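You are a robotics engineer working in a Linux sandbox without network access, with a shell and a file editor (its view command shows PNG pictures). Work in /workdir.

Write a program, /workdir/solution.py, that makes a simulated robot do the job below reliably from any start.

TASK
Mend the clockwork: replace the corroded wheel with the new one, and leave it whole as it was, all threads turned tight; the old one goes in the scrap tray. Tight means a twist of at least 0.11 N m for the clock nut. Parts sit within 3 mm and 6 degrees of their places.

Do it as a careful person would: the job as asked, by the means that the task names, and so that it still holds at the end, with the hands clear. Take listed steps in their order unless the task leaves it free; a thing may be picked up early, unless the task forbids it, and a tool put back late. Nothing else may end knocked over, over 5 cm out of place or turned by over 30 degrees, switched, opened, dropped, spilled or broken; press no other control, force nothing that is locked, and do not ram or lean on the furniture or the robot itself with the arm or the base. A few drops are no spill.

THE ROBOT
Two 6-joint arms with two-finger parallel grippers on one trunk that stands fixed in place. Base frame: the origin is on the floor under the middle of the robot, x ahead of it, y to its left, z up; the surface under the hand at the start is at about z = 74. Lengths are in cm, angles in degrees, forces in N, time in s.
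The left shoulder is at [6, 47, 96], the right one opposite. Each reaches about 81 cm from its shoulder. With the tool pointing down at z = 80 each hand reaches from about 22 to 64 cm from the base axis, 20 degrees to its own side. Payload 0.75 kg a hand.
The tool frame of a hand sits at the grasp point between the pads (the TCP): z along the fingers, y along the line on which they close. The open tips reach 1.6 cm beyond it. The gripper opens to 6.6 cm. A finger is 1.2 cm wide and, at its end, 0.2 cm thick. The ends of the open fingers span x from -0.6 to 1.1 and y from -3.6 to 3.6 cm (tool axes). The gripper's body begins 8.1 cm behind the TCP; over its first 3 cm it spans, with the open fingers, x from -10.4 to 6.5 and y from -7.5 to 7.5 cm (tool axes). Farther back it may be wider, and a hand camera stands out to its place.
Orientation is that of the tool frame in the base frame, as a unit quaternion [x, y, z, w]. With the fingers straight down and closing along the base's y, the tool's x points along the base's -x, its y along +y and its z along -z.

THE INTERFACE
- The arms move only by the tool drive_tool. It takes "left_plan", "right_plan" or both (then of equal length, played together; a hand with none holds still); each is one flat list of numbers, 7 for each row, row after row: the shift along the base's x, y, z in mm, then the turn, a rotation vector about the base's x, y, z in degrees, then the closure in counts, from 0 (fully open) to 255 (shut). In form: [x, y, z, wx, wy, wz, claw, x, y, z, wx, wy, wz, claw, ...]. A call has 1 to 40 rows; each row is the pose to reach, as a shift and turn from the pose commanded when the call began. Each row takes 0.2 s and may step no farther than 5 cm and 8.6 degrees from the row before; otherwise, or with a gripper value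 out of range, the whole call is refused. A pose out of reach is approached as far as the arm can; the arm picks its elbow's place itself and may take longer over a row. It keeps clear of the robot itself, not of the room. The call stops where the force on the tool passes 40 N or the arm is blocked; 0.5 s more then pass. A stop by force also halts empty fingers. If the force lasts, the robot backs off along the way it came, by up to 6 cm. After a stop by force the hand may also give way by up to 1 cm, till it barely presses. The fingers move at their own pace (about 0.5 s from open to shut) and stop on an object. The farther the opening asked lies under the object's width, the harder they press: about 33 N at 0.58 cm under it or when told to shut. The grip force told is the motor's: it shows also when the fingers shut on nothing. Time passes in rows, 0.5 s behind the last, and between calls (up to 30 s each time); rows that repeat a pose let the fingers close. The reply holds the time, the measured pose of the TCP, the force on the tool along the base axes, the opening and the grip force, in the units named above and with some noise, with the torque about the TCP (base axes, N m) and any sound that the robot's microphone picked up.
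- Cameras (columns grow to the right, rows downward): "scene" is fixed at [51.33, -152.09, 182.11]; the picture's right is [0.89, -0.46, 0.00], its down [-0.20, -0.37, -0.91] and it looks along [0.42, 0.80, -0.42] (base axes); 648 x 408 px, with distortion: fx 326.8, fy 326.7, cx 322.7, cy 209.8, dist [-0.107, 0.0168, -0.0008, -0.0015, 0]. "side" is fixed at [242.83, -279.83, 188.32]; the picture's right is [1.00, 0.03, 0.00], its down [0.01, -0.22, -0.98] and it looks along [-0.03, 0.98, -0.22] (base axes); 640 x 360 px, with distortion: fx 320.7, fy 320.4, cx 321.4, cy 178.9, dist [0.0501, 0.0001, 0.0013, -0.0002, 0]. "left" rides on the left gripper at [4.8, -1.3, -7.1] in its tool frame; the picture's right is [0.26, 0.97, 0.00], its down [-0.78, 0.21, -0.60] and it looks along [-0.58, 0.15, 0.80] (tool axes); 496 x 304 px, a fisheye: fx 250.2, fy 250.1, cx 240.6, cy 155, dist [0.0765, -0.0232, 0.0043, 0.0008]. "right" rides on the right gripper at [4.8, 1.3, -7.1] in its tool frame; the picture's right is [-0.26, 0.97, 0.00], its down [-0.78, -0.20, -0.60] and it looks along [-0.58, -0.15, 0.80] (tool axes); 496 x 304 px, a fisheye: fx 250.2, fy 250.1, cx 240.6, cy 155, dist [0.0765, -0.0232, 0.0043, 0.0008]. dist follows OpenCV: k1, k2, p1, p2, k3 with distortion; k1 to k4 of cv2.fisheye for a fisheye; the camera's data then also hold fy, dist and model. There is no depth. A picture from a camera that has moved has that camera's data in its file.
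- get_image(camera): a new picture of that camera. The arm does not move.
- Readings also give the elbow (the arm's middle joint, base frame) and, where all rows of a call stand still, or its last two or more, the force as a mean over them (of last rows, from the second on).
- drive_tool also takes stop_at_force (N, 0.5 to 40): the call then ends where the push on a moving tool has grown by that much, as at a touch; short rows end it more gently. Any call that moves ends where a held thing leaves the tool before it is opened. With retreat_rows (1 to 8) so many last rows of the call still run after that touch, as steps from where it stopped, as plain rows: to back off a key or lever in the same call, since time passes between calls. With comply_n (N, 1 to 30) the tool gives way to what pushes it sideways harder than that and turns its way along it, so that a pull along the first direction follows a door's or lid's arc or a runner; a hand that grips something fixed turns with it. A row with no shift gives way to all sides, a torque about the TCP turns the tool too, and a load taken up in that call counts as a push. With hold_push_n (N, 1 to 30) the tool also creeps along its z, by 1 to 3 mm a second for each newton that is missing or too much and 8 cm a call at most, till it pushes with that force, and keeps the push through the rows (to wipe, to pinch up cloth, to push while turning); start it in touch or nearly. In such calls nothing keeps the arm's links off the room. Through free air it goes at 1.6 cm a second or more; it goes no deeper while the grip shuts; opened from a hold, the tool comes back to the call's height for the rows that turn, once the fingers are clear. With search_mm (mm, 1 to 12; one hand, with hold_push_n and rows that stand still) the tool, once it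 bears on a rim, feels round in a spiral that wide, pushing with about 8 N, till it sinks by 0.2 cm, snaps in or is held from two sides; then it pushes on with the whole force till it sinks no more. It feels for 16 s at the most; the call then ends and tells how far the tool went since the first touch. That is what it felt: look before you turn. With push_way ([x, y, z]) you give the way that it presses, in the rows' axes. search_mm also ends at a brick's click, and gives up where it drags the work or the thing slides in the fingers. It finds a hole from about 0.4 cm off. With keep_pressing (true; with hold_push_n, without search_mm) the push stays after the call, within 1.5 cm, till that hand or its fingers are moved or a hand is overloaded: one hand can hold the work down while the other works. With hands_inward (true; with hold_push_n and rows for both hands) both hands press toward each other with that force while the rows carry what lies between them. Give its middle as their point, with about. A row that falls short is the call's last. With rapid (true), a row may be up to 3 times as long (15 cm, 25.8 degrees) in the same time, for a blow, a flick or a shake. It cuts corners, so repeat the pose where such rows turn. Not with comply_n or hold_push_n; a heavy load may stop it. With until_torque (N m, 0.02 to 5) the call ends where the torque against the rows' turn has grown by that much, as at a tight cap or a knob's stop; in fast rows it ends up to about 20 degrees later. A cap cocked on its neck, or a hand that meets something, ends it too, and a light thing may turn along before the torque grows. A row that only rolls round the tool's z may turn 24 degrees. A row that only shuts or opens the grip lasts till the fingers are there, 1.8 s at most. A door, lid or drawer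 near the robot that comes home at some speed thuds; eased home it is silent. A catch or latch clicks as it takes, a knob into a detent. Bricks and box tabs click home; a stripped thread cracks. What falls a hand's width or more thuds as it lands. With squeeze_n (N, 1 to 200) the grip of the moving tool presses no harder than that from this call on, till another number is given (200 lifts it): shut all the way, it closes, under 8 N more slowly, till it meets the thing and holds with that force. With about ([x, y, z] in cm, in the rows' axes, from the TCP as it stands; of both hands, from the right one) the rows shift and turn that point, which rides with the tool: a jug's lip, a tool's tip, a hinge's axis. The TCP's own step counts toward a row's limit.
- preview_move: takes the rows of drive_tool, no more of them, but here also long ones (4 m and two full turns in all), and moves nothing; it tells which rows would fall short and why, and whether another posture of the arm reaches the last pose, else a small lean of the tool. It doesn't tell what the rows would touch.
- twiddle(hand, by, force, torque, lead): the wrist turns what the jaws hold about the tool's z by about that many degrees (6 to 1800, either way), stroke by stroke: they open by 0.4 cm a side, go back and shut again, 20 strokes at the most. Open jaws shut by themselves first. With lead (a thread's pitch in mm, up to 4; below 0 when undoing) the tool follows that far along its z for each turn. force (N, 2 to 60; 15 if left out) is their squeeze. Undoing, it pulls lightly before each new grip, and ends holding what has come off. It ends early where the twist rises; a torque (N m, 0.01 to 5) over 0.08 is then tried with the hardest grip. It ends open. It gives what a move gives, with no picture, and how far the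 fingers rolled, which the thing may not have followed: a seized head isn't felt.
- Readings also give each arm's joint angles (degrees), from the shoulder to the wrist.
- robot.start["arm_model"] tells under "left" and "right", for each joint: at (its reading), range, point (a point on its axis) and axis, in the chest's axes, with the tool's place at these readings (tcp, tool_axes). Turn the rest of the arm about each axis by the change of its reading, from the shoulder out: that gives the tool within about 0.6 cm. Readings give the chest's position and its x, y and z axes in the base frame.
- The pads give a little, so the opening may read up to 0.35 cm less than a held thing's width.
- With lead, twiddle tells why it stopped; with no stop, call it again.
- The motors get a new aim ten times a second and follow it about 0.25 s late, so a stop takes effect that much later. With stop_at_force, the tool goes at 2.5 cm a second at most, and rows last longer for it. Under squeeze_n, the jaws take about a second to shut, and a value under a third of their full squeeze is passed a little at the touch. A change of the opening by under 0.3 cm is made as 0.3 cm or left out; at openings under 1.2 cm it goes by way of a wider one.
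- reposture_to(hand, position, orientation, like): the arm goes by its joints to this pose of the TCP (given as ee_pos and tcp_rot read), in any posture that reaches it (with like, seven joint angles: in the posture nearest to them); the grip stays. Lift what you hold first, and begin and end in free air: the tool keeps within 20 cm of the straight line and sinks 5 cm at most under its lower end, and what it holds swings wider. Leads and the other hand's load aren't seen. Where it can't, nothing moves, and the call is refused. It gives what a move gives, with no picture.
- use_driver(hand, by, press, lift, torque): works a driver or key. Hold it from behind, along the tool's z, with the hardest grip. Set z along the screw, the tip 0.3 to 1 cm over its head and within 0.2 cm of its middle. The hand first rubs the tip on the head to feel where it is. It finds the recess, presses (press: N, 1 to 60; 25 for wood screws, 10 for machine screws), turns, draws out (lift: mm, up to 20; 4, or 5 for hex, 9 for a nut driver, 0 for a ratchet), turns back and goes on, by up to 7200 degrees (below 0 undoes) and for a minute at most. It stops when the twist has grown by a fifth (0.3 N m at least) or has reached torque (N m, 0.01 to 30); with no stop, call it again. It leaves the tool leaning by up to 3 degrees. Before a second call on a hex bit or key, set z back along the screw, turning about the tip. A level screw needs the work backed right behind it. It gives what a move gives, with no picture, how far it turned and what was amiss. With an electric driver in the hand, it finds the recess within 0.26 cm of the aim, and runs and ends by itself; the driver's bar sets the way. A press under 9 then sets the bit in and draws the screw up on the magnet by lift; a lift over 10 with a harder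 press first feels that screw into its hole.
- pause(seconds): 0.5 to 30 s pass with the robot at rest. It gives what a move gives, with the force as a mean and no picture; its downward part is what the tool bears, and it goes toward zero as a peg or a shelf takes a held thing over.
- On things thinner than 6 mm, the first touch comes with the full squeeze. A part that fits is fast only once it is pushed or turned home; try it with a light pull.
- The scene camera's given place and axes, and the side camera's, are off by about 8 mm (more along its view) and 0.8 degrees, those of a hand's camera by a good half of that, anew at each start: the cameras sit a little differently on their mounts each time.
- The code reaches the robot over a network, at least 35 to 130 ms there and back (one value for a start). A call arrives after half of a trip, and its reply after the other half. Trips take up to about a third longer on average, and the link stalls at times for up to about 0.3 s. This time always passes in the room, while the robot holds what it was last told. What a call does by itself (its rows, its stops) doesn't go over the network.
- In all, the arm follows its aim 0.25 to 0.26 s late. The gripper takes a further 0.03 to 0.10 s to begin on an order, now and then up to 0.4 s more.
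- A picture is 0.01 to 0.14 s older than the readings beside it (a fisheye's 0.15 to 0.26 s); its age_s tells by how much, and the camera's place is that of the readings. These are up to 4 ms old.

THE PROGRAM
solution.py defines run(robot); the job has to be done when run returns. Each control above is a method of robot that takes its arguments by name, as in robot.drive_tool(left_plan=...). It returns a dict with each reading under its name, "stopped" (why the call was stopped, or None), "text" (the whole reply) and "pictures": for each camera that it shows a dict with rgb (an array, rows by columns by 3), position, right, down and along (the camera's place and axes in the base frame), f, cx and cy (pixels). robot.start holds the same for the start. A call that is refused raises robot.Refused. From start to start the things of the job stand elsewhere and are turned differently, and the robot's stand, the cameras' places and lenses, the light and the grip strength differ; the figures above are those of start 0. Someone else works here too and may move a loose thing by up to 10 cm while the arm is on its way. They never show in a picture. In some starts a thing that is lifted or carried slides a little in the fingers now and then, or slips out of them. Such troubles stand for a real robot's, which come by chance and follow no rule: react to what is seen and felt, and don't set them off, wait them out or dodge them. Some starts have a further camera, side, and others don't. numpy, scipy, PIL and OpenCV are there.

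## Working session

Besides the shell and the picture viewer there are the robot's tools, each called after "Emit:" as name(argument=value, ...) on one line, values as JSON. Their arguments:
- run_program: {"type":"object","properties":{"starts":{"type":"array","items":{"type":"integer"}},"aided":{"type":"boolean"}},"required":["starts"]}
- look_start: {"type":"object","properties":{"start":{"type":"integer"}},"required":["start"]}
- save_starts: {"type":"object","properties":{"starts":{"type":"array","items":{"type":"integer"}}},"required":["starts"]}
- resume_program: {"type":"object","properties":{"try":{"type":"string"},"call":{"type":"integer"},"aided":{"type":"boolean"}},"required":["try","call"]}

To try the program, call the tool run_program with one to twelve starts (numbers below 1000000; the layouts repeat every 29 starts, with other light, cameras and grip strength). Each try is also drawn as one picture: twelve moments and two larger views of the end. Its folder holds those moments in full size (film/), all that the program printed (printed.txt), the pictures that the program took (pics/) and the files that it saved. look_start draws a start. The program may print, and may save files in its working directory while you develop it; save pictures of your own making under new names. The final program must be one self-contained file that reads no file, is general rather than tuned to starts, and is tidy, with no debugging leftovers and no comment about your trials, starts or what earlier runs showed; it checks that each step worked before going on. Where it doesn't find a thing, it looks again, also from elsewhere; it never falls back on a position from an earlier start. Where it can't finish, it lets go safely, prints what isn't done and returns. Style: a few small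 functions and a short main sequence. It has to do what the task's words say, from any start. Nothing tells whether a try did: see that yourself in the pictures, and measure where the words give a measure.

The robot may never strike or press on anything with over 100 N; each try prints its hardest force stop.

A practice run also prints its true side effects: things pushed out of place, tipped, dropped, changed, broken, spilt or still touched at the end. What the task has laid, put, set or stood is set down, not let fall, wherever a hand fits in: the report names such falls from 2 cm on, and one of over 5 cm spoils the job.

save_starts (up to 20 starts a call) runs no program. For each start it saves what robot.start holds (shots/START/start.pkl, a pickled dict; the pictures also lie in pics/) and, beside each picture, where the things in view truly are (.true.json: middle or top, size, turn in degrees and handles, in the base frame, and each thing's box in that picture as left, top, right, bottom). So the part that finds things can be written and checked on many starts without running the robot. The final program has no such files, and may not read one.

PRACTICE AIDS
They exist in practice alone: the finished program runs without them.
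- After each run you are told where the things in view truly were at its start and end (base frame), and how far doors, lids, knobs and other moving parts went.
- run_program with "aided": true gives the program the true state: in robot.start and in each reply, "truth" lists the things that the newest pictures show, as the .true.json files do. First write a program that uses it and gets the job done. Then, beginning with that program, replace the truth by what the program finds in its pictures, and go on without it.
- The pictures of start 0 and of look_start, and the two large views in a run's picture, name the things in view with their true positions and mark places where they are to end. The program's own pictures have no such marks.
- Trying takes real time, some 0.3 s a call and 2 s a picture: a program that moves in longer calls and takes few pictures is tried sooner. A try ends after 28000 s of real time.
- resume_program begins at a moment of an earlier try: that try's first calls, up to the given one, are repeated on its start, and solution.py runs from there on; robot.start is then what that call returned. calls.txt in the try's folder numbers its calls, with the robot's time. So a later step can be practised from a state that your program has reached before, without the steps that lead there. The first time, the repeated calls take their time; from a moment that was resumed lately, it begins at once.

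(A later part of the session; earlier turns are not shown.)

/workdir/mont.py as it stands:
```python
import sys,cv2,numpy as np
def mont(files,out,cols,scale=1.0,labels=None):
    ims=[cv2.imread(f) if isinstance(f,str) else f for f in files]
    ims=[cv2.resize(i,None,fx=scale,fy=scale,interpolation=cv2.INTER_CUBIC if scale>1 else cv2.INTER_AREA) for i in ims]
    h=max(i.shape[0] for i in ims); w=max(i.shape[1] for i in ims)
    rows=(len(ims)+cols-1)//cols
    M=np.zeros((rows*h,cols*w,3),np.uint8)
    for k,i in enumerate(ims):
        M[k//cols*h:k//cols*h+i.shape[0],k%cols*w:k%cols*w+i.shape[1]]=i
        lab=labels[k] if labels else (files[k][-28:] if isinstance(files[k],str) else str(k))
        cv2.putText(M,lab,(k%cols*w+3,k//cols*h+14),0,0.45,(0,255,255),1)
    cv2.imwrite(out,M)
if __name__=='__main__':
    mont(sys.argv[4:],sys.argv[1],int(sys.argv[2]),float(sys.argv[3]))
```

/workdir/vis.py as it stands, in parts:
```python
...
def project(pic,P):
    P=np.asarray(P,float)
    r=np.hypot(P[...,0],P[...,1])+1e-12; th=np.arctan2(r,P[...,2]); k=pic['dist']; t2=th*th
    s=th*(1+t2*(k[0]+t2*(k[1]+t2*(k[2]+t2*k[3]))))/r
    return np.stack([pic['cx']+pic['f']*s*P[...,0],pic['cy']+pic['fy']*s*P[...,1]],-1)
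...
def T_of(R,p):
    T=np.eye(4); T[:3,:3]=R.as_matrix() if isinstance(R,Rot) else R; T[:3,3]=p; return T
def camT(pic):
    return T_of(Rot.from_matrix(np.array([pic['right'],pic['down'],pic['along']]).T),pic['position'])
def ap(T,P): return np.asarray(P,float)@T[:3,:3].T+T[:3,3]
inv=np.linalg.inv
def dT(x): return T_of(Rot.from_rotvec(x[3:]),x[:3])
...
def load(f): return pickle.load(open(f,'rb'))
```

View /workdir/v/m2.png

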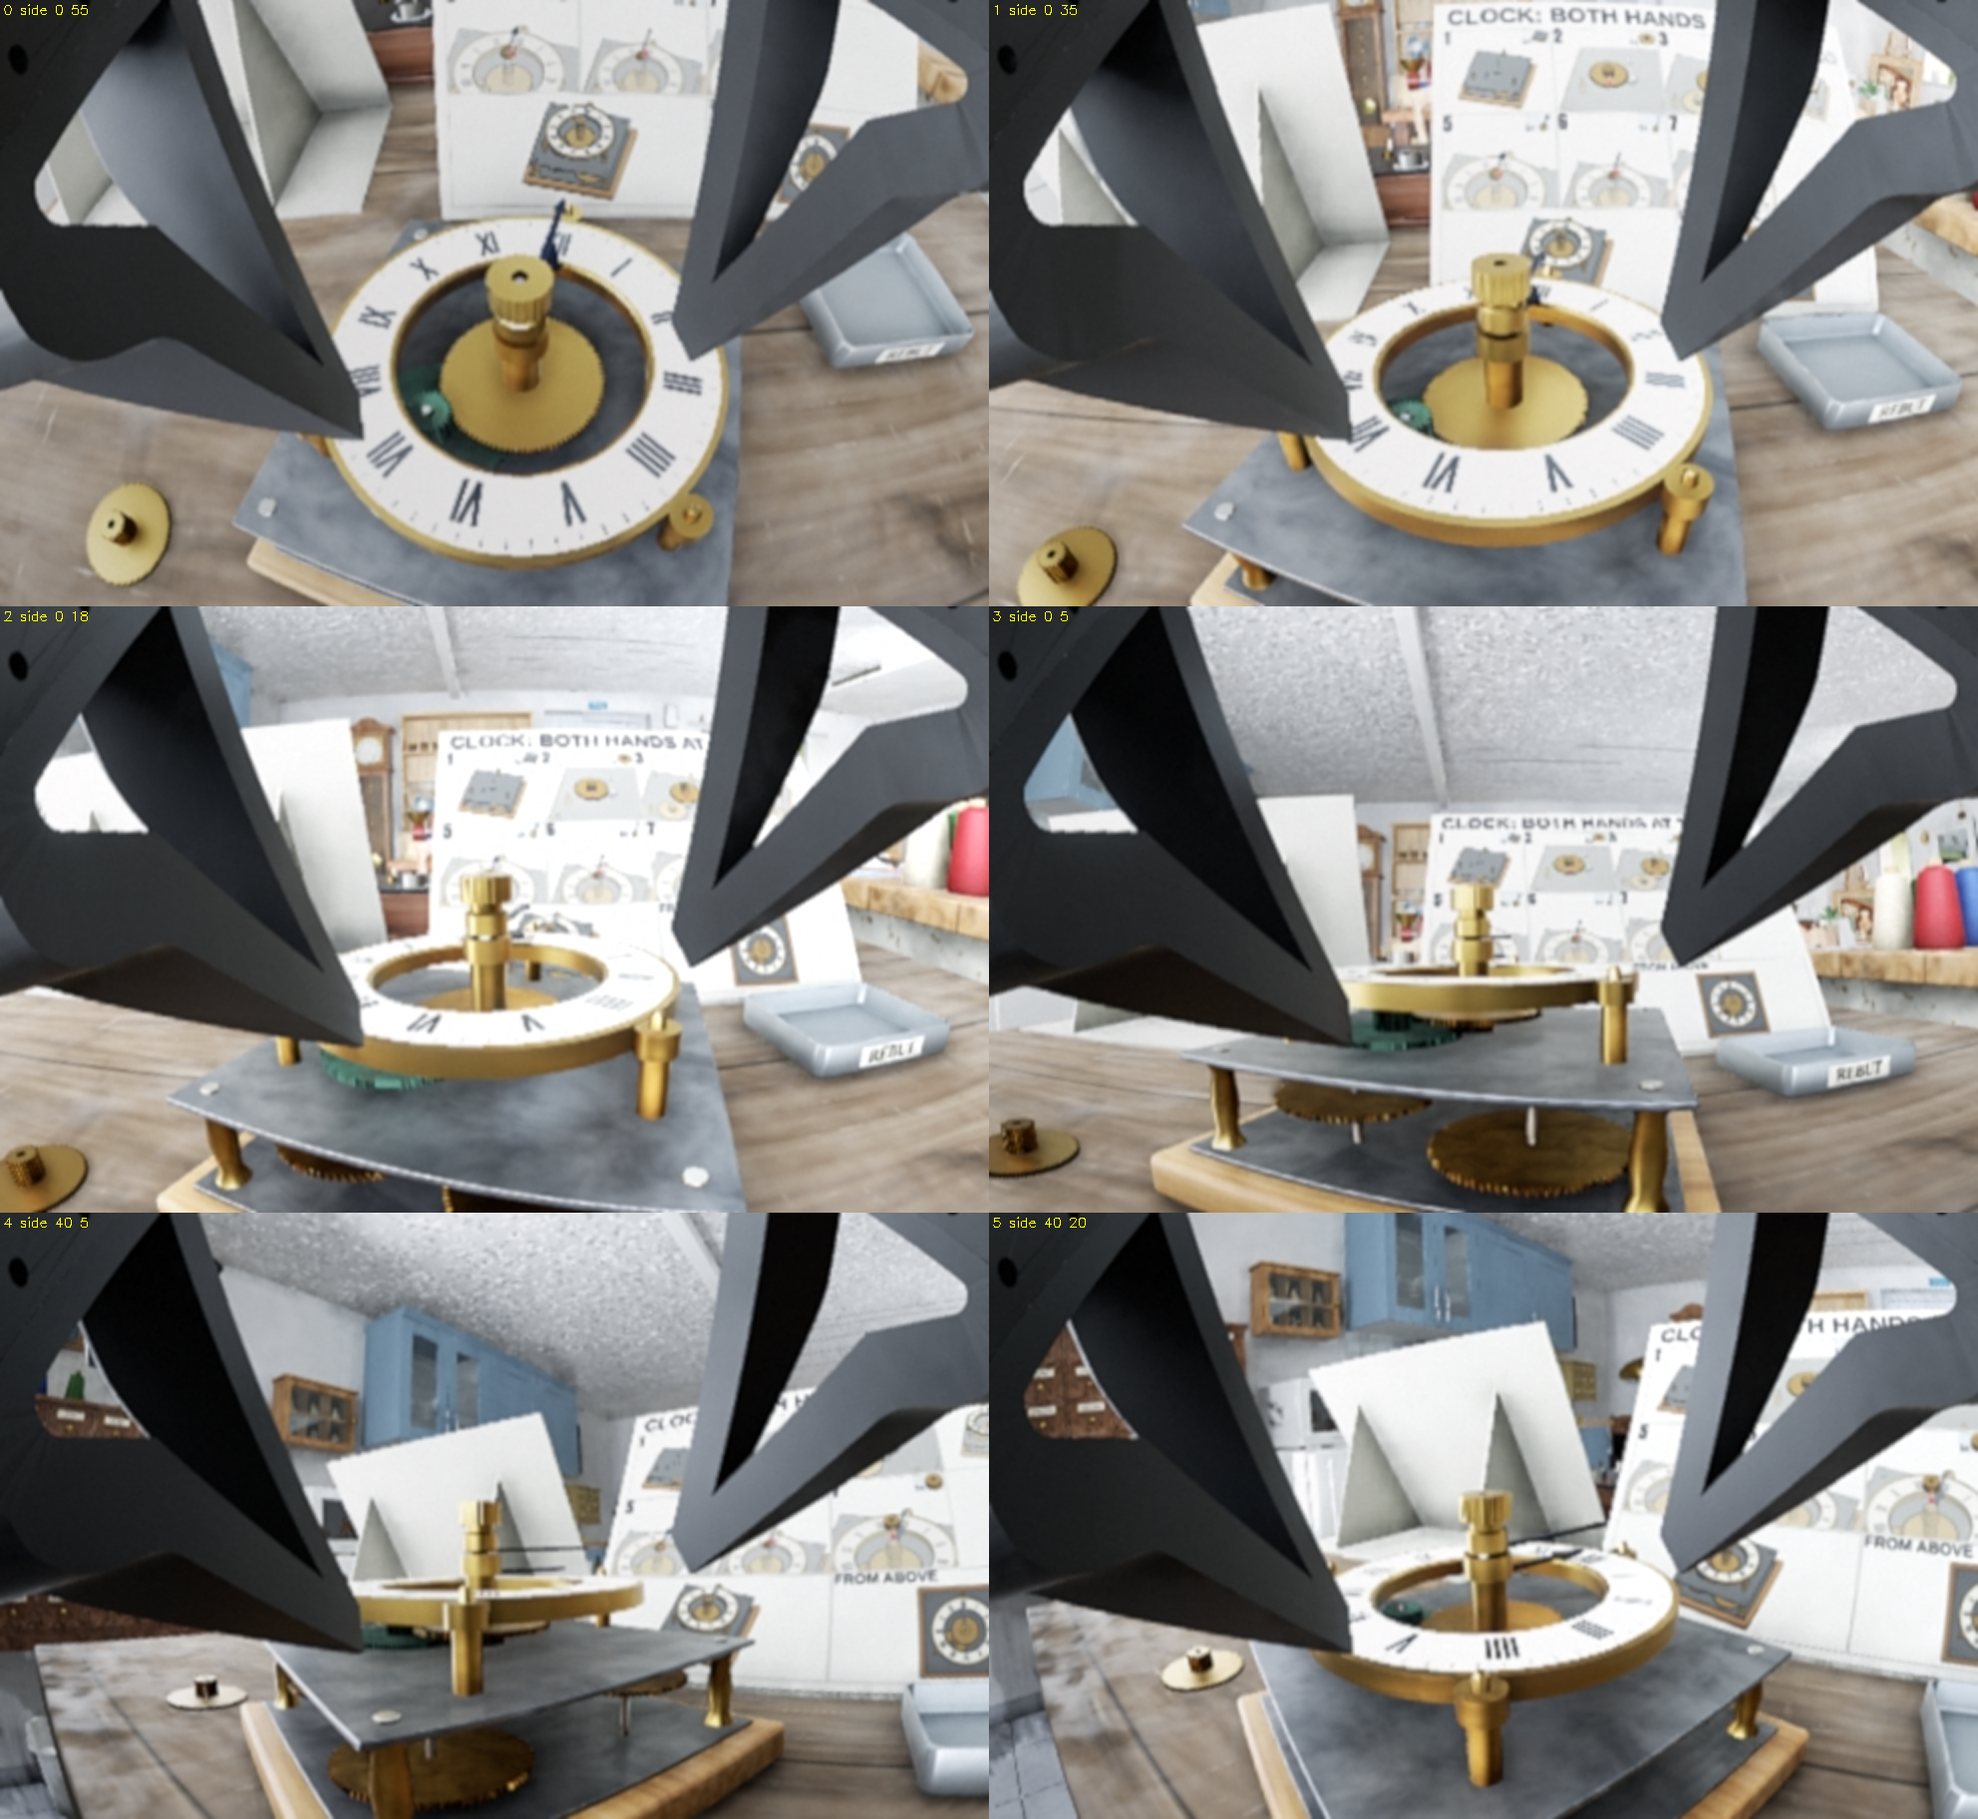

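View /workdir/v/m1.png

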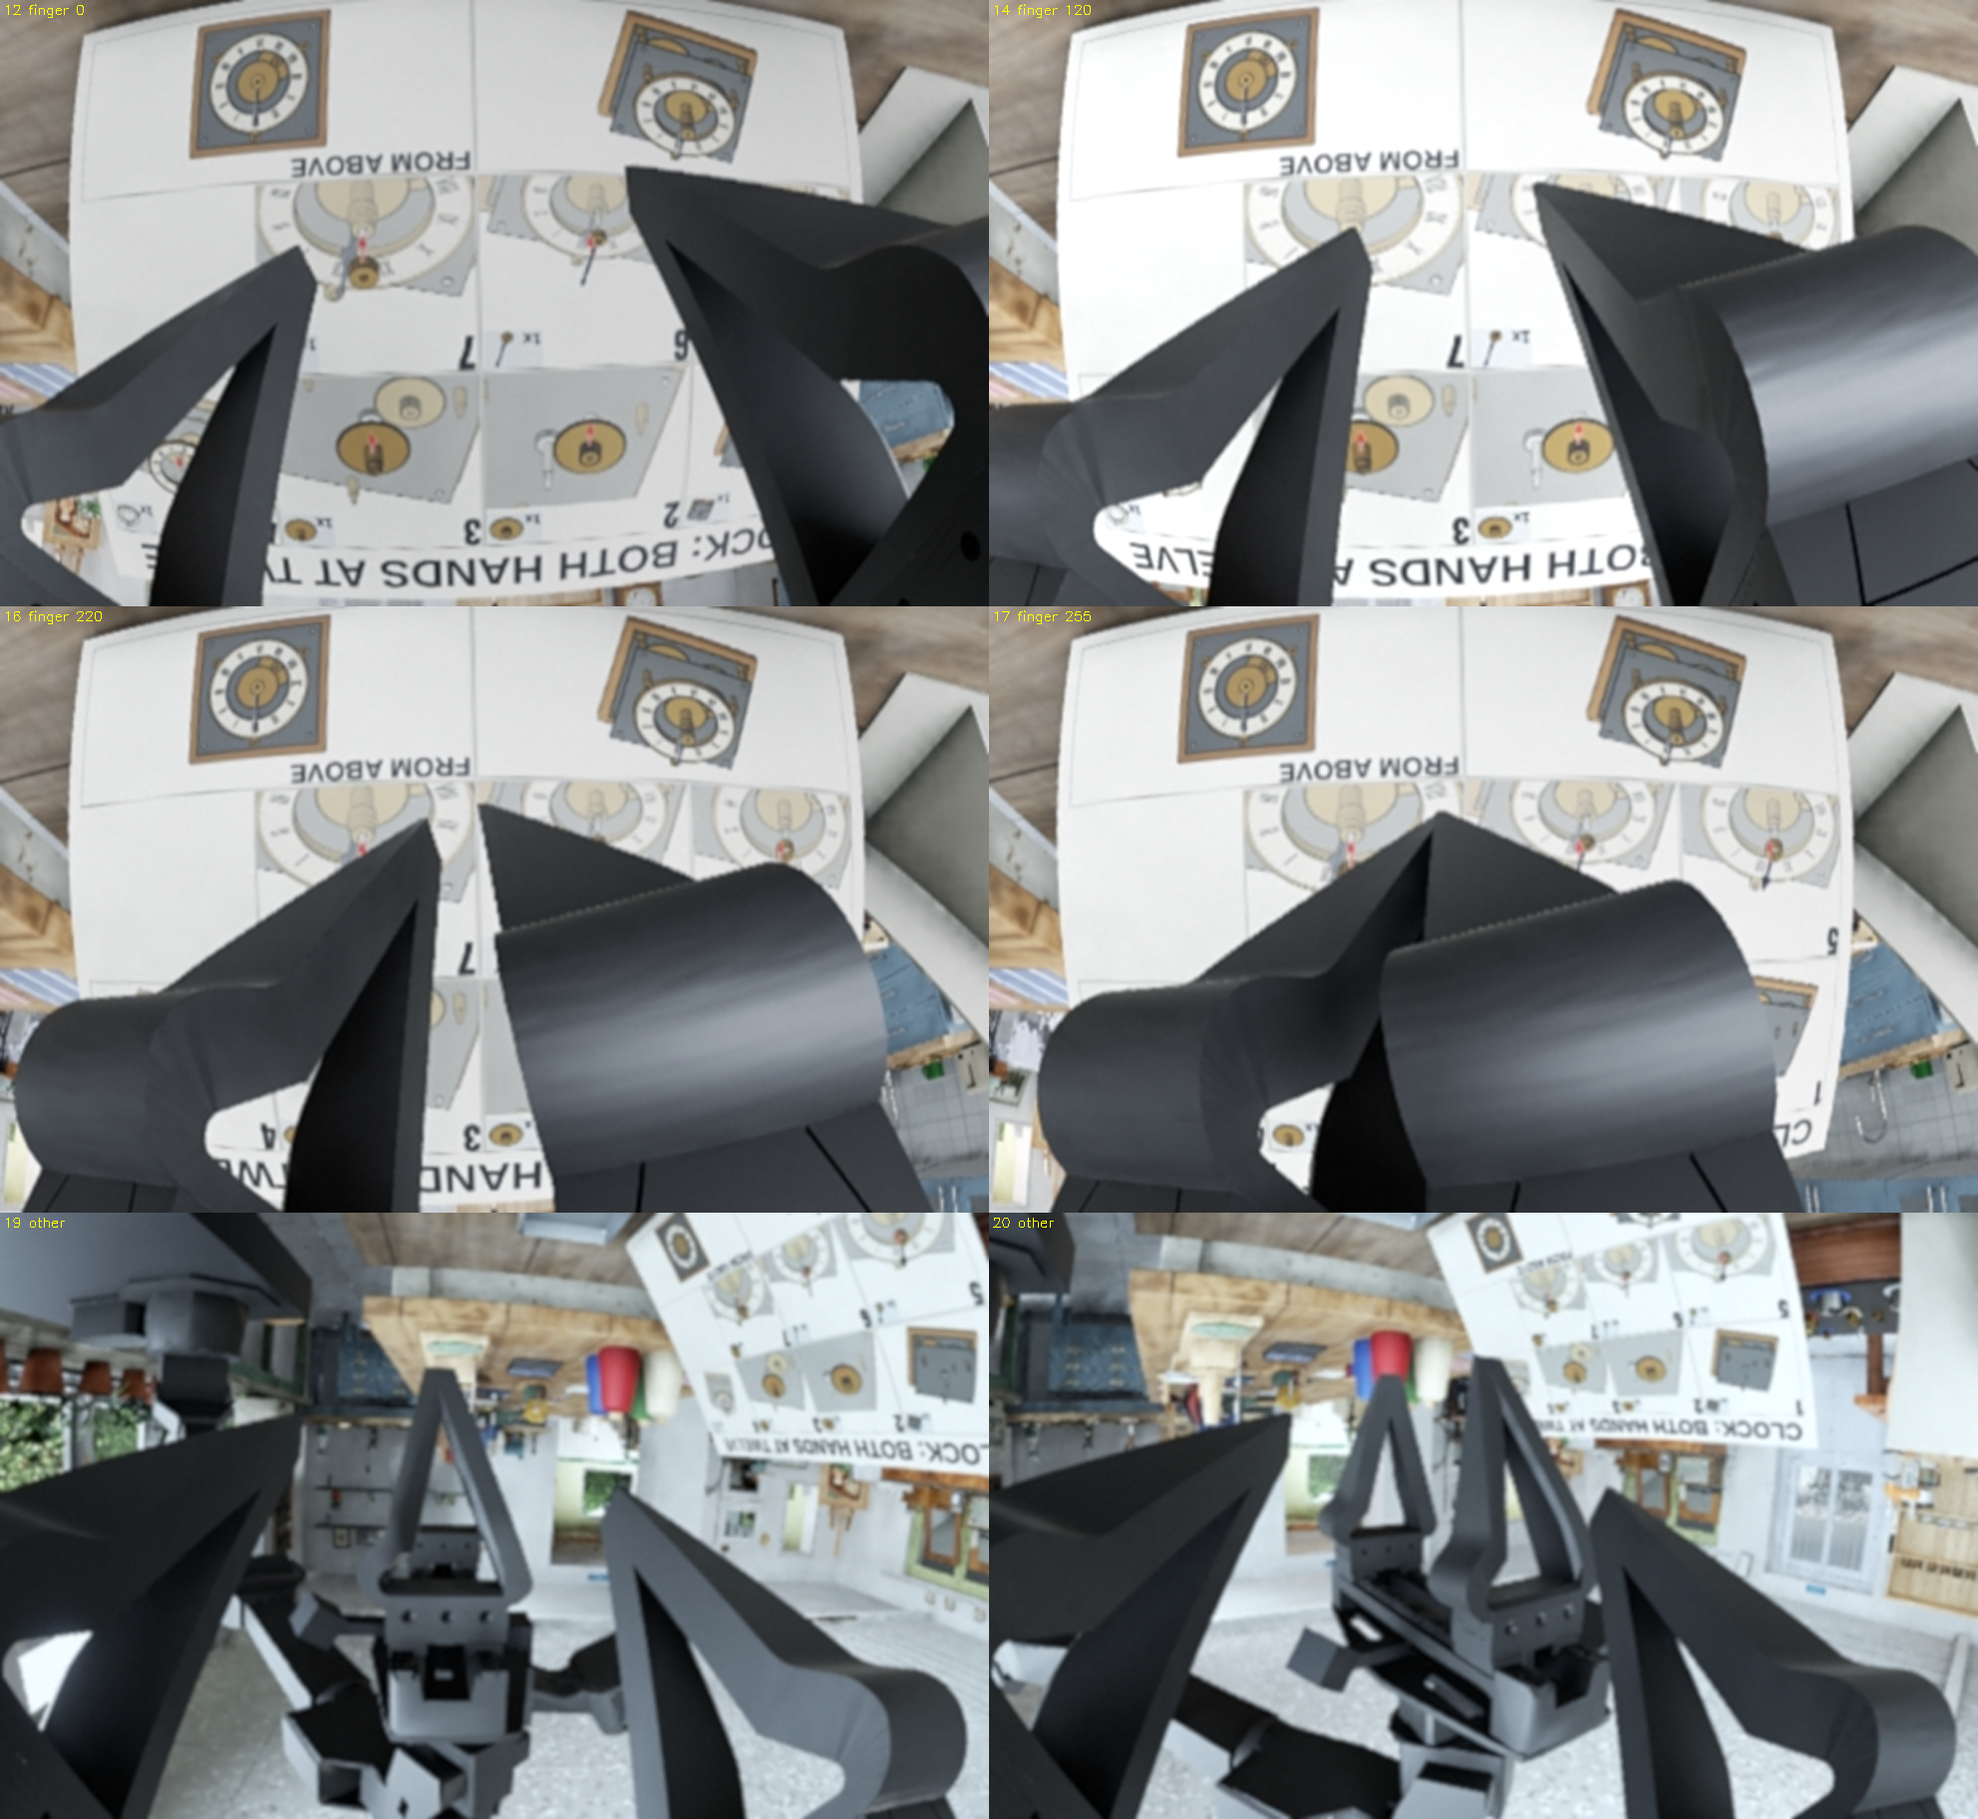

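```bash
cd /workdir; cat >> vis.py <<'E'
from scipy.ndimage import gaussian_filter1d
from scipy.optimize import least_squares
WHITE=np.array([0,0,1.]); BRASS=np.array([1.,0,-1]); LIGHT=np.ones(3)/3
def circle(c,r,w,n=60,a0=0,a1=360):
    a=np.radians(np.linspace(a0,a1,n,endpoint=False)); u=np.stack([np.cos(a),np.sin(a),0*a],1)
    return np.hstack([np.array(c)+r*u,np.stack([-u[:,1],u[:,0],0*a],1),np.tile(w,(n,1))])
def line(p,q,w,n=20):
    p,q=np.array(p,float),np.array(q,float); t=(np.arange(n)[:,None]+.5)/n
    return np.hstack([p+t*(q-p),np.tile((q-p)/np.linalg.norm(q-p),(n,1)),np.tile(w,(n,1))])
def normals(pic,T,M):
    uv=project(pic,ap(T,M[:,:3])); t=project(pic,ap(T,M[:,:3]+.01*M[:,3:6]))-uv
    t/=np.linalg.norm(t,axis=1,keepdims=True)+1e-12
    return uv,np.stack([-t[:,1],t[:,0]],1)   # outward for ccw seen from above
def sample(img,uv):
    uv=uv.astype(np.float32)
    return cv2.remap(img,uv[...,0],uv[...,1],cv2.INTER_CUBIC,borderMode=cv2.BORDER_REPLICATE)
def edges(pic,T,M,R,mask=None,minc=5):
    img=pic['rgb'].astype(np.float32)
    uv,n=normals(pic,T,M)
    s=np.arange(-R-2,R+2.01,.5); tt=np.stack([n[:,1],-n[:,0]],1)
    pts=uv[:,None]+s[None,:,None]*n[:,None]
    prof=sum(sample(img,pts+k*tt[:,None]) for k in(-1,0,1))/3
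    g=-gaussian_filter1d(np.einsum('ijk,ik->ij',prof,M[:,6:9]),1.2,axis=1,order=1)*2
    pk=(g[:,1:-1]>=g[:,:-2])&(g[:,1:-1]>g[:,2:])&(abs(s[1:-1])<=R)
    k=np.argmax(np.where(pk,g[:,1:-1]*np.exp(-.5*(s[1:-1]/R)**2),0),1)+1; i=np.arange(len(M))
    a,b,c=g[i,k-1],g[i,k],g[i,k+1]
    off=s[k]+.25*(a-c)/np.minimum(a-2*b+c,-1e-6)
    H,W=img.shape[:2]
    ok=pk[i,k-1]&(b>minc)&(uv[:,0]>3)&(uv[:,0]<W-4)&(uv[:,1]>3)&(uv[:,1]<H-4)
    if mask is not None:
        q=np.clip(uv.round().astype(int),0,[W-1,H-1]); ok&=~mask[q[:,1],q[:,0]]
    return uv+off[:,None]*n,n,ok,b
def draw(pic,T,M,ok=None,sc=3,im=None,col=(0,0,255)):
    if im is None: im=cv2.resize(pic['rgb'][...,::-1],None,fx=sc,fy=sc,interpolation=cv2.INTER_CUBIC)
    uv=project(pic,ap(T,M[:,:3]))
    for k,p in enumerate(uv):
        if abs(p).max()<2000: cv2.circle(im,tuple(int(x) for x in ((p+.5)*sc-.5)*16),18,col if ok is None or ok[k] else (255,255,0),-1,cv2.LINE_AA,4)
    return im
def coarse(pic,T,M,span=2.0,step=.1):
    img=cv2.GaussianBlur(pic['rgb'].astype(np.float32),(0,0),1.0)
    best=(-1,None); g=np.arange(-span,span+.01,step)
    for dx in g:
        for dy in g:
            T2=T@dT(np.array([dx,dy,0,0,0,0])); uv,n=normals(pic,T2,M)
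            v=((sample(img,(uv-1.5*n)[None])-sample(img,(uv+1.5*n)[None]))[0]*M[:,6:9]).sum(1)
            sc=np.clip(v,-40,40).sum()
            if sc>best[0]: best=(sc,T2)
    return best[1]
def fit(pic,T,M,Rs=(6,4,3,2,2),mask=None,prior=(1,1,1,.05,.05,.05)):
    T0=T
    x=np.zeros(6)
    for R in Rs:
        q,n,ok,b=edges(pic,T0@dT(x),M,R,mask)
        f=lambda x:np.r_[((project(pic,ap(T0@dT(x),M[ok,:3]))-q[ok])*n[ok]).sum(1),.5*x/prior]
        r=least_squares(f,x,loss='cauchy',f_scale=max(.3,R/6)); x=r.x
    res=r.fun[:-6]
    return T0@dT(x),ok,res
E
cat > ba1.py <<'E'
from vis import *
from mont import mont
C=T_of(Rot.from_euler('z',-108,degrees=True),[43,-9.1,74])
names=['ro','ri','half','zp','sx','zs','rs','rnut','znut','rh','zw','rw','er','ez','erad']
P0=dict(ro=7.72,ri=5.0,half=10,zp=6.0,sx=8.7,zs=6.05,rs=.42,rnut=1.08,znut=13.8,rh=.26,zw=7.8,rw=3.15,er=.8,ez=9.4,erad=8.8)
def model(P):
    L=[circle((0,0,9.65),P['ro'],WHITE,120),circle((0,0,9.65),P['ri'],-WHITE,80)]
    h=P['half']; cs=[(h,-h),(h,h),(-h,h),(-h,-h)]
    for i in range(4):
        L.append(line((*cs[i],P['zp']),(*cs[(i+1)%4],P['zp']),-BRASS,40))
        L.append(circle((*(np.sign(cs[i])*P['sx']),P['zs']),P['rs'],LIGHT,12))
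    L.append(circle((0,0,P['znut']),P['rh'],BRASS*-1,12))
    for a in (90,210,330):
        L.append(circle((P['erad']*np.cos(np.radians(a)),P['erad']*np.sin(np.radians(a)),P['ez']),P['er'],BRASS,16,a-110,a+110))
    return np.vstack(L)
def vis(T,M):
    c=inv(T)[:3,3]; t=(9.6-M[:,2])/(c[2]-M[:,2]); X=M[:,:3]+t[:,None]*(c-M[:,:3])
    t2=(8.8-M[:,2])/(c[2]-M[:,2]); X2=M[:,:3]+t2[:,None]*(c-M[:,:3])
    return ~((M[:,2]<8)&((np.hypot(X[:,0],X[:,1])<8.2)|(np.hypot(X2[:,0],X2[:,1])<8.2)))
if __name__=='__main__':
    ds=[load(f'runs/003_start3/snap_{n:03d}.pkl') for n in range(4,13)]+[load(f'runs/004_start3/snap_{n:03d}.pkl') for n in (0,1,10,11)]
    mask=np.zeros((304,496),np.uint8)
    cv2.fillPoly(mask,[np.array([(0,200),(152,117),(165,142),(138,304),(0,304)]),np.array([(308,78),(496,108),(496,304),(392,304),(310,106)])],1); mask=mask>0
    M=model(P0); Ts=[]
    for d in ds:
        T=coarse(d['pic'],inv(camT(d['pic']))@C,M[:200:3],1.6,.15)
        T,ok,res=fit(d['pic'],T,M[vis(T,M)],mask=mask); Ts.append(T); print(ok.sum(),np.median(abs(res)))
    free=['ri','half','zp','sx','zs','rs','znut','rh','er','ez','erad']
    P=dict(P0)
    for it in range(3):
        M=model(P); obs=[]
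        for d,T in zip(ds,Ts):
            q,n,ok,b=edges(d['pic'],T,M,3,mask); ok&=vis(T,M); obs.append((q,n,ok))
        def f(x):
            Q=dict(P); Q.update(zip(free,x[:len(free)])); M=model(Q); x=x[len(free):].reshape(-1,6)
            return np.concatenate([((project(d['pic'],ap(T@dT(xx),M[ok,:3]))-q[ok])*n[ok]).sum(1) for d,T,xx,(q,n,ok) in zip(ds,Ts,x,obs)])
        r=least_squares(f,np.r_[[P[k] for k in free],np.zeros(6*len(ds))],loss='cauchy',f_scale=.3,max_nfev=25)
        P.update(zip(free,r.x[:len(free)])); Ts=[T@dT(x) for T,x in zip(Ts,r.x[len(free):].reshape(-1,6))]
        print({k:round(float(v),3) for k,v in P.items()},np.median(abs(r.fun)))
    pickle.dump((Ts,P),open('ba1.pkl','wb'))
    M=model(P)
    mont([draw(ds[i]['pic'],Ts[i],M,obs[i][2],2) for i in (0,2,4,6,9,10)],'v/m1.png',2,1)
    for d,T in zip(ds,Ts):
        E=C@inv(T); N=camT(d['pic']); print((E[:3,3]-N[:3,3]).round(2),Rot.from_matrix(E[:3,:3]@N[:3,:3].T).as_rotvec(degrees=True).round(2))
E
time python3 ba1.py
```

```text
243 0.3258588984475877
215 0.27416775592264175
186 0.31171608602259876
246 0.37738690690150667
206 0.37953698919249623
232 0.40734935937393674
223 0.3794856436040754
215 0.29362208161522146
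205 0.36587258744851137
256 0.6219924079870519
214 0.3526595529817358
230 0.5768211613823979
206 0.36574862144446685
{'ro': 7.72, 'ri': 5.078, 'half': 9.599, 'zp': 6.467, 'sx': 8.324, 'zs': 6.575, 'rs': 0.364, 'rnut': 1.08, 'znut': 13.645, 'rh': 0.202, 'zw': 7.8, 'rw': 3.15, 'er': 0.733, 'ez': 9.453, 'erad': 8.692} 0.1585832859936298
{'ro': 7.72, 'ri': 5.084, 'half': 9.606, 'zp': 6.445, 'sx': 8.307, 'zs': 6.608, 'rs': 0.375, 'rnut': 1.08, 'znut': 13.668, 'rh': 0.229, 'zw': 7.8, 'rw': 3.15, 'er': 0.735, 'ez': 9.546, 'erad': 8.61} 0.15399676787393943
{'ro': 7.72, 'ri': 5.084, 'half': 9.606, 'zp': 6.444, 'sx': 8.306, 'zs': 6.611, 'rs': 0.375, 'rnut': 1.08, 'znut': 13.665, 'rh': 0.229, 'zw': 7.8, 'rw': 3.15, 'er': 0.735, 'ez': 9.566, 'erad': 8.596} 0.1485670671119531
[0.4  0.11 0.04] [ 1.32  1.17 -0.39]
[ 0.34  0.24 -0.01] [ 1.61  1.43 -0.77]
[0.33 0.26 0.05] [ 1.53  1.34 -0.98]
[-0.26  0.37 -0.03] [ 1.77  0.77 -0.77]
[-0.22  0.3  -0.21] [ 1.66  0.76 -1.08]
[-0.7   0.01 -0.26] [ 2.04  0.95 -0.68]
[-0.56 -0.15 -0.27] [ 2.13  0.31 -1.06]
[ 0.46 -0.14 -0.  ] [ 1.75  2.   -0.46]
[ 0.53 -0.29  0.09] [ 2.    1.73 -0.91]
[0.22 0.38 0.03] [ 1.33  1.45 -1.16]
[ 0.15  0.24 -0.04] [ 1.17  1.58 -1.46]
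[0.49 0.17 0.13] [ 1.67  1.59 -1.08]
[ 0.26  0.04 -0.08] [ 1.21  1.76 -1.16]
real	0m8.803s
user	0m12.598s
sys	0m0.191s
```

View /workdir/v/m1.png

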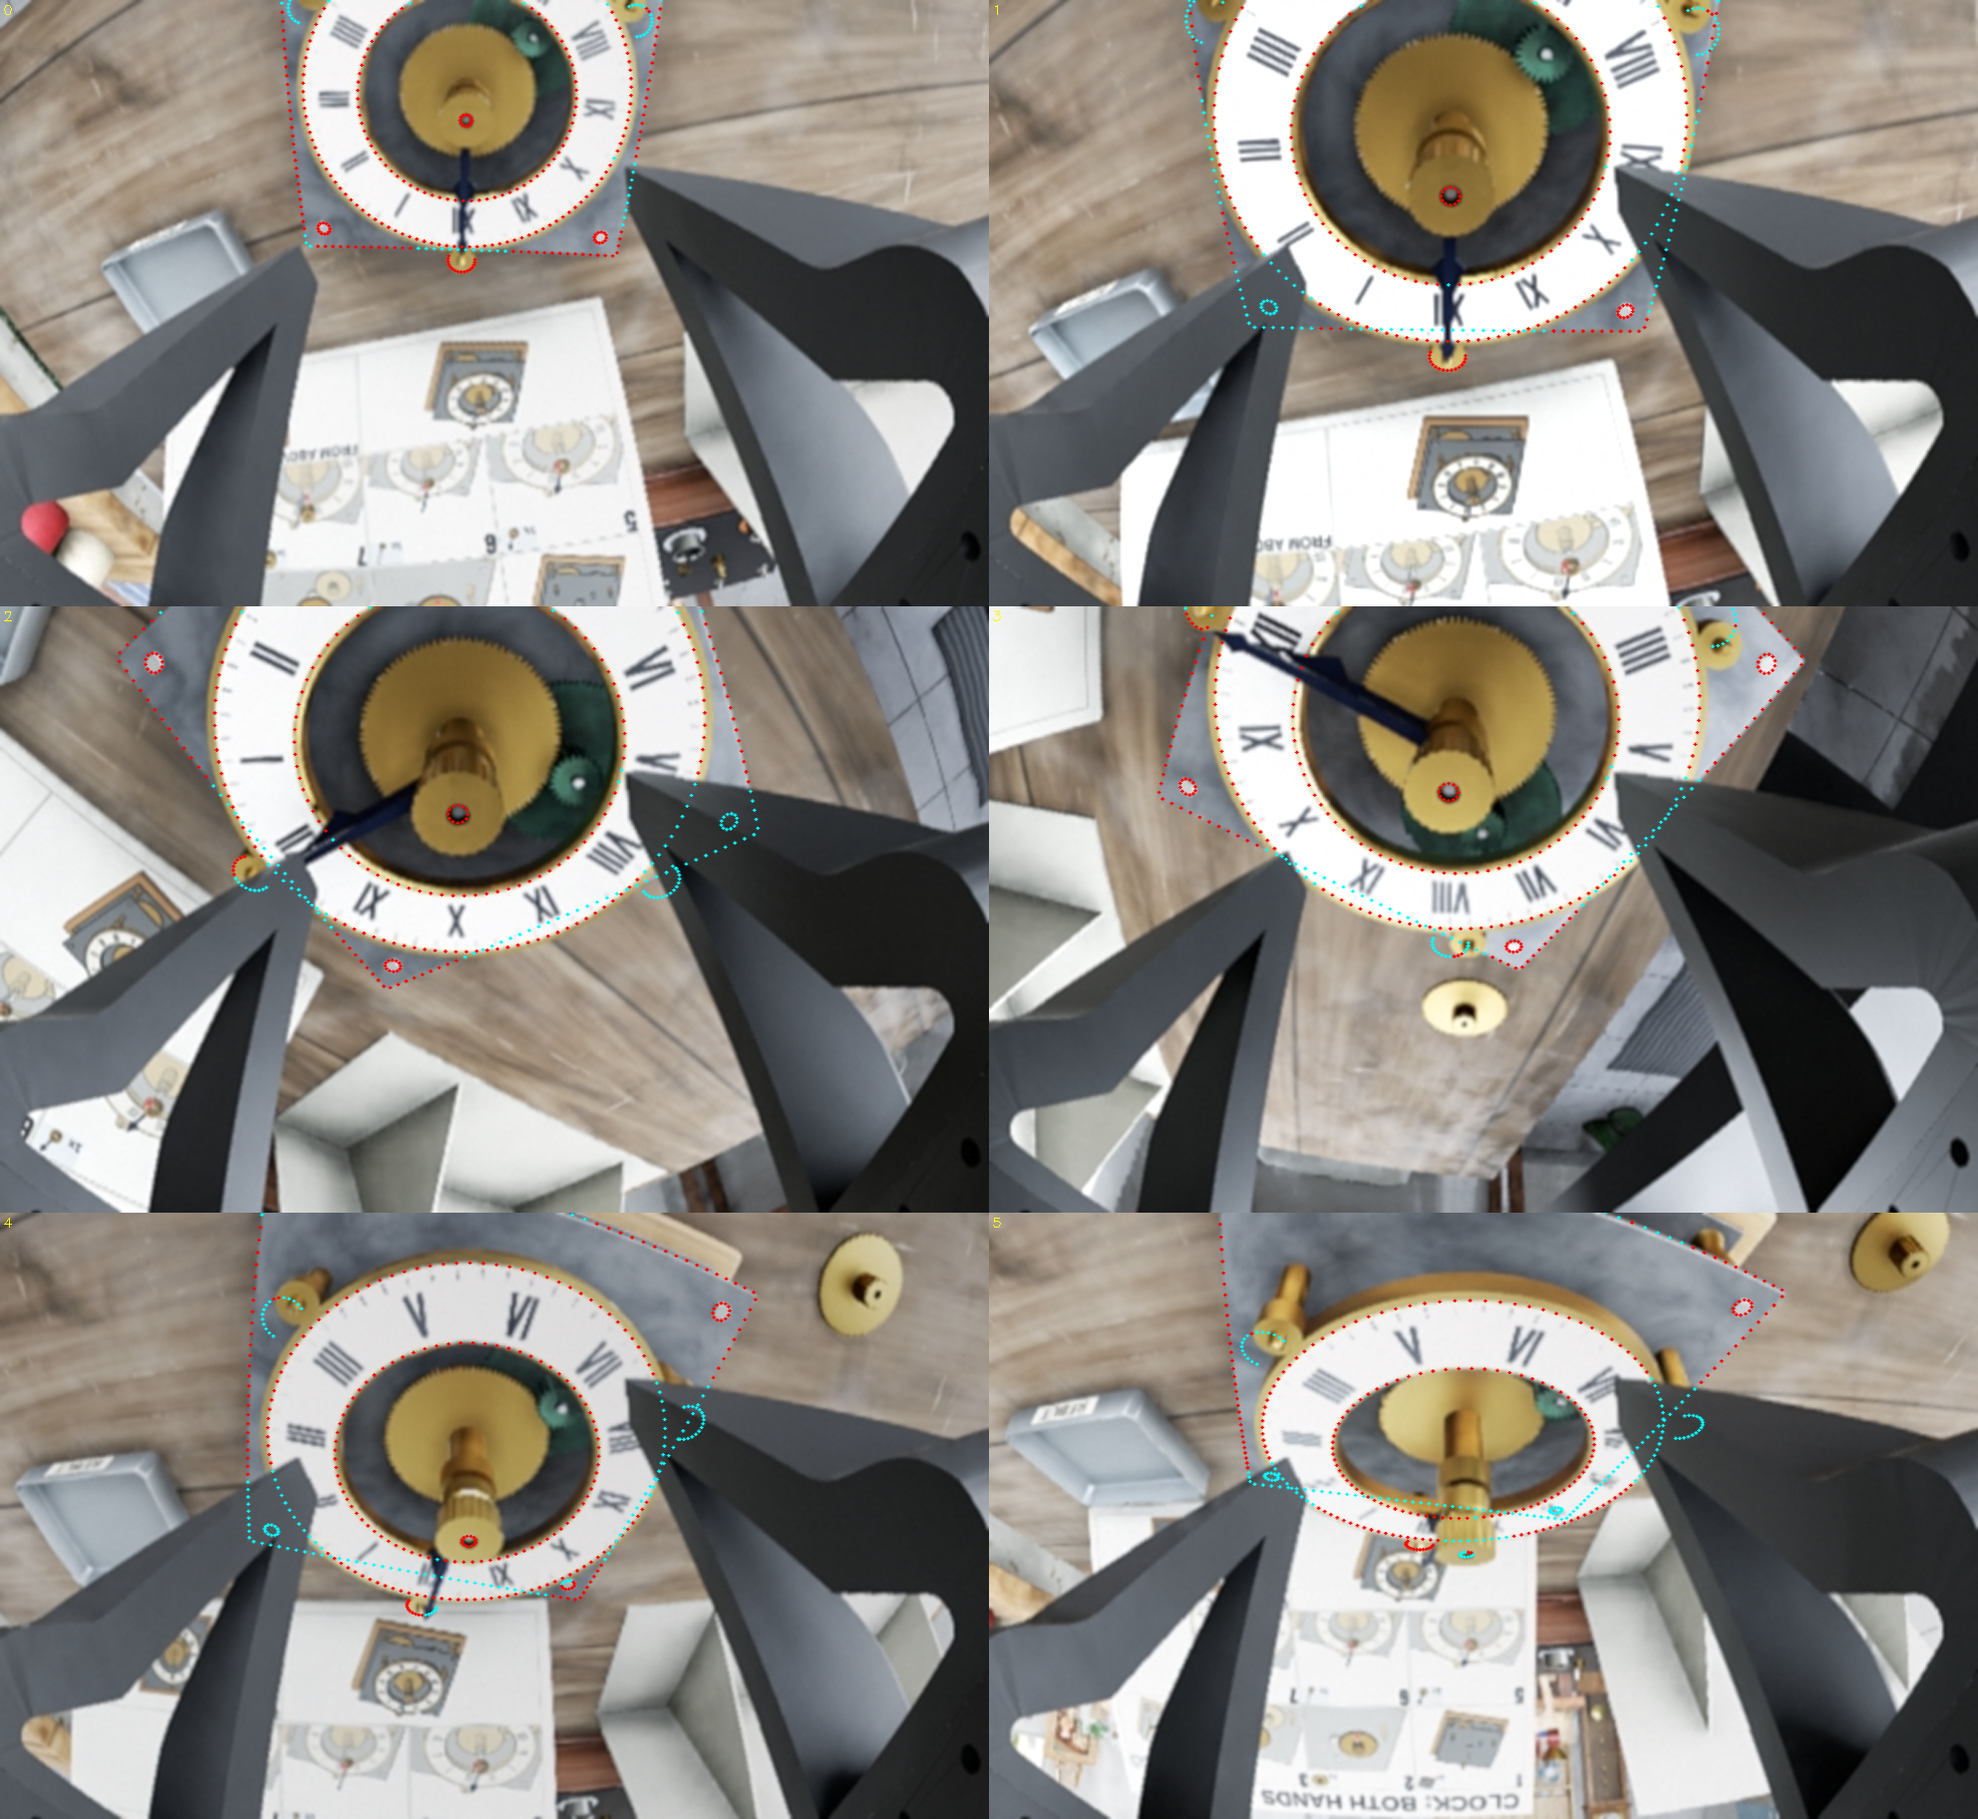

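```bash
cd /workdir; cat >> vis.py <<'E'
def plane_view(pic,T,o,ex,ey,xr,yr,ppc,grid=True):
    xs=np.arange(xr[0],xr[1],1/ppc); ys=np.arange(yr[1],yr[0],-1/ppc)
    X,Y=np.meshgrid(xs,ys)
    P=np.array(o)+X[...,None]*np.array(ex)+Y[...,None]*np.array(ey)
    uv=project(pic,ap(T,P)).astype(np.float32)
    im=cv2.remap(pic['rgb'],uv[...,0],uv[...,1],cv2.INTER_CUBIC)[...,::-1].copy()
    if grid:
        ov=im.copy()
        for x in np.arange(np.ceil(xr[0]),xr[1]):
            u=int(round((x-xr[0])*ppc)); cv2.line(ov,(u,0),(u,len(ys)),(0,0,255)); cv2.putText(im,f'{x:g}',(u+2,len(ys)-4),0,.45,(0,0,255));cv2.putText(ov,f'{x:g}',(u+2,len(ys)-4),0,.45,(0,0,255))
        for y in np.arange(np.ceil(yr[0]),yr[1]):
            v=int(round((yr[1]-y)*ppc)); cv2.line(ov,(0,v),(len(xs),v),(0,0,255)); cv2.putText(im,f'{y:g}',(2,v-2),0,.45,(0,0,255)); cv2.putText(ov,f'{y:g}',(2,v-2),0,.45,(0,0,255))
        im=cv2.addWeighted(im,.6,ov,.4,0)
    return im
def side_view(pic,T,c,xr,zr,ppc):
    cam=inv(T)[:3,3]; d=np.array([c[0],c[1],0])-cam; d[2]=0; d/=np.linalg.norm(d)
    return plane_view(pic,T,(c[0],c[1],0),(d[1],-d[0],0),(0,0,1),xr,zr,ppc)
E
python3 - <<'E'
from ba1 import *
ds=[load(f'runs/003_start3/snap_{n:03d}.pkl') for n in range(4,13)]+[load(f'runs/004_start3/snap_{n:03d}.pkl') for n in (0,1,10,11)]
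Ts,P=load('ba1.pkl')
ims=[plane_view(ds[6]['pic'],Ts[6],(0,0,9.55),(1,0,0),(0,1,0),(4,10),(-8,-1),100),plane_view(ds[6]['pic'],Ts[6],(0,0,9.55),(1,0,0),(0,1,0),(-10,-4),(-8,-1),100),plane_view(ds[4]['pic'],Ts[4],(0,0,9.55),(1,0,0),(0,1,0),(-3,3),(3,10),100)]
mask=np.zeros((304,496),np.uint8)
cv2.fillPoly(mask,[np.array([(0,200),(152,117),(165,142),(138,304),(0,304)]),np.array([(308,78),(496,108),(496,304),(392,304),(310,106)])],1); mask=mask>0
M=model(P)
for n in (2,4,5):
    d=load(f'runs/004_start3/snap_{n:03d}.pkl')
    N=camT(d['pic']); N[:3,:3]=Rot.from_rotvec([1.2,1.6,-1.4],degrees=True).as_matrix()@N[:3,:3]
    T=coarse(d['pic'],inv(N)@C,M,1.0,.1)
    T,ok,res=fit(d['pic'],T,M[vis(T,M)],mask=mask); print(ok.sum(),np.median(abs(res)))
    ims.append(side_view(d['pic'],T,(0,0),(-3,3),(7.5,14.5),100))
mont(ims,'v/m1.png',3,1)
E
```

```text
256 0.31715939045518776
216 0.523041910416183
228 0.3115078305253437
```

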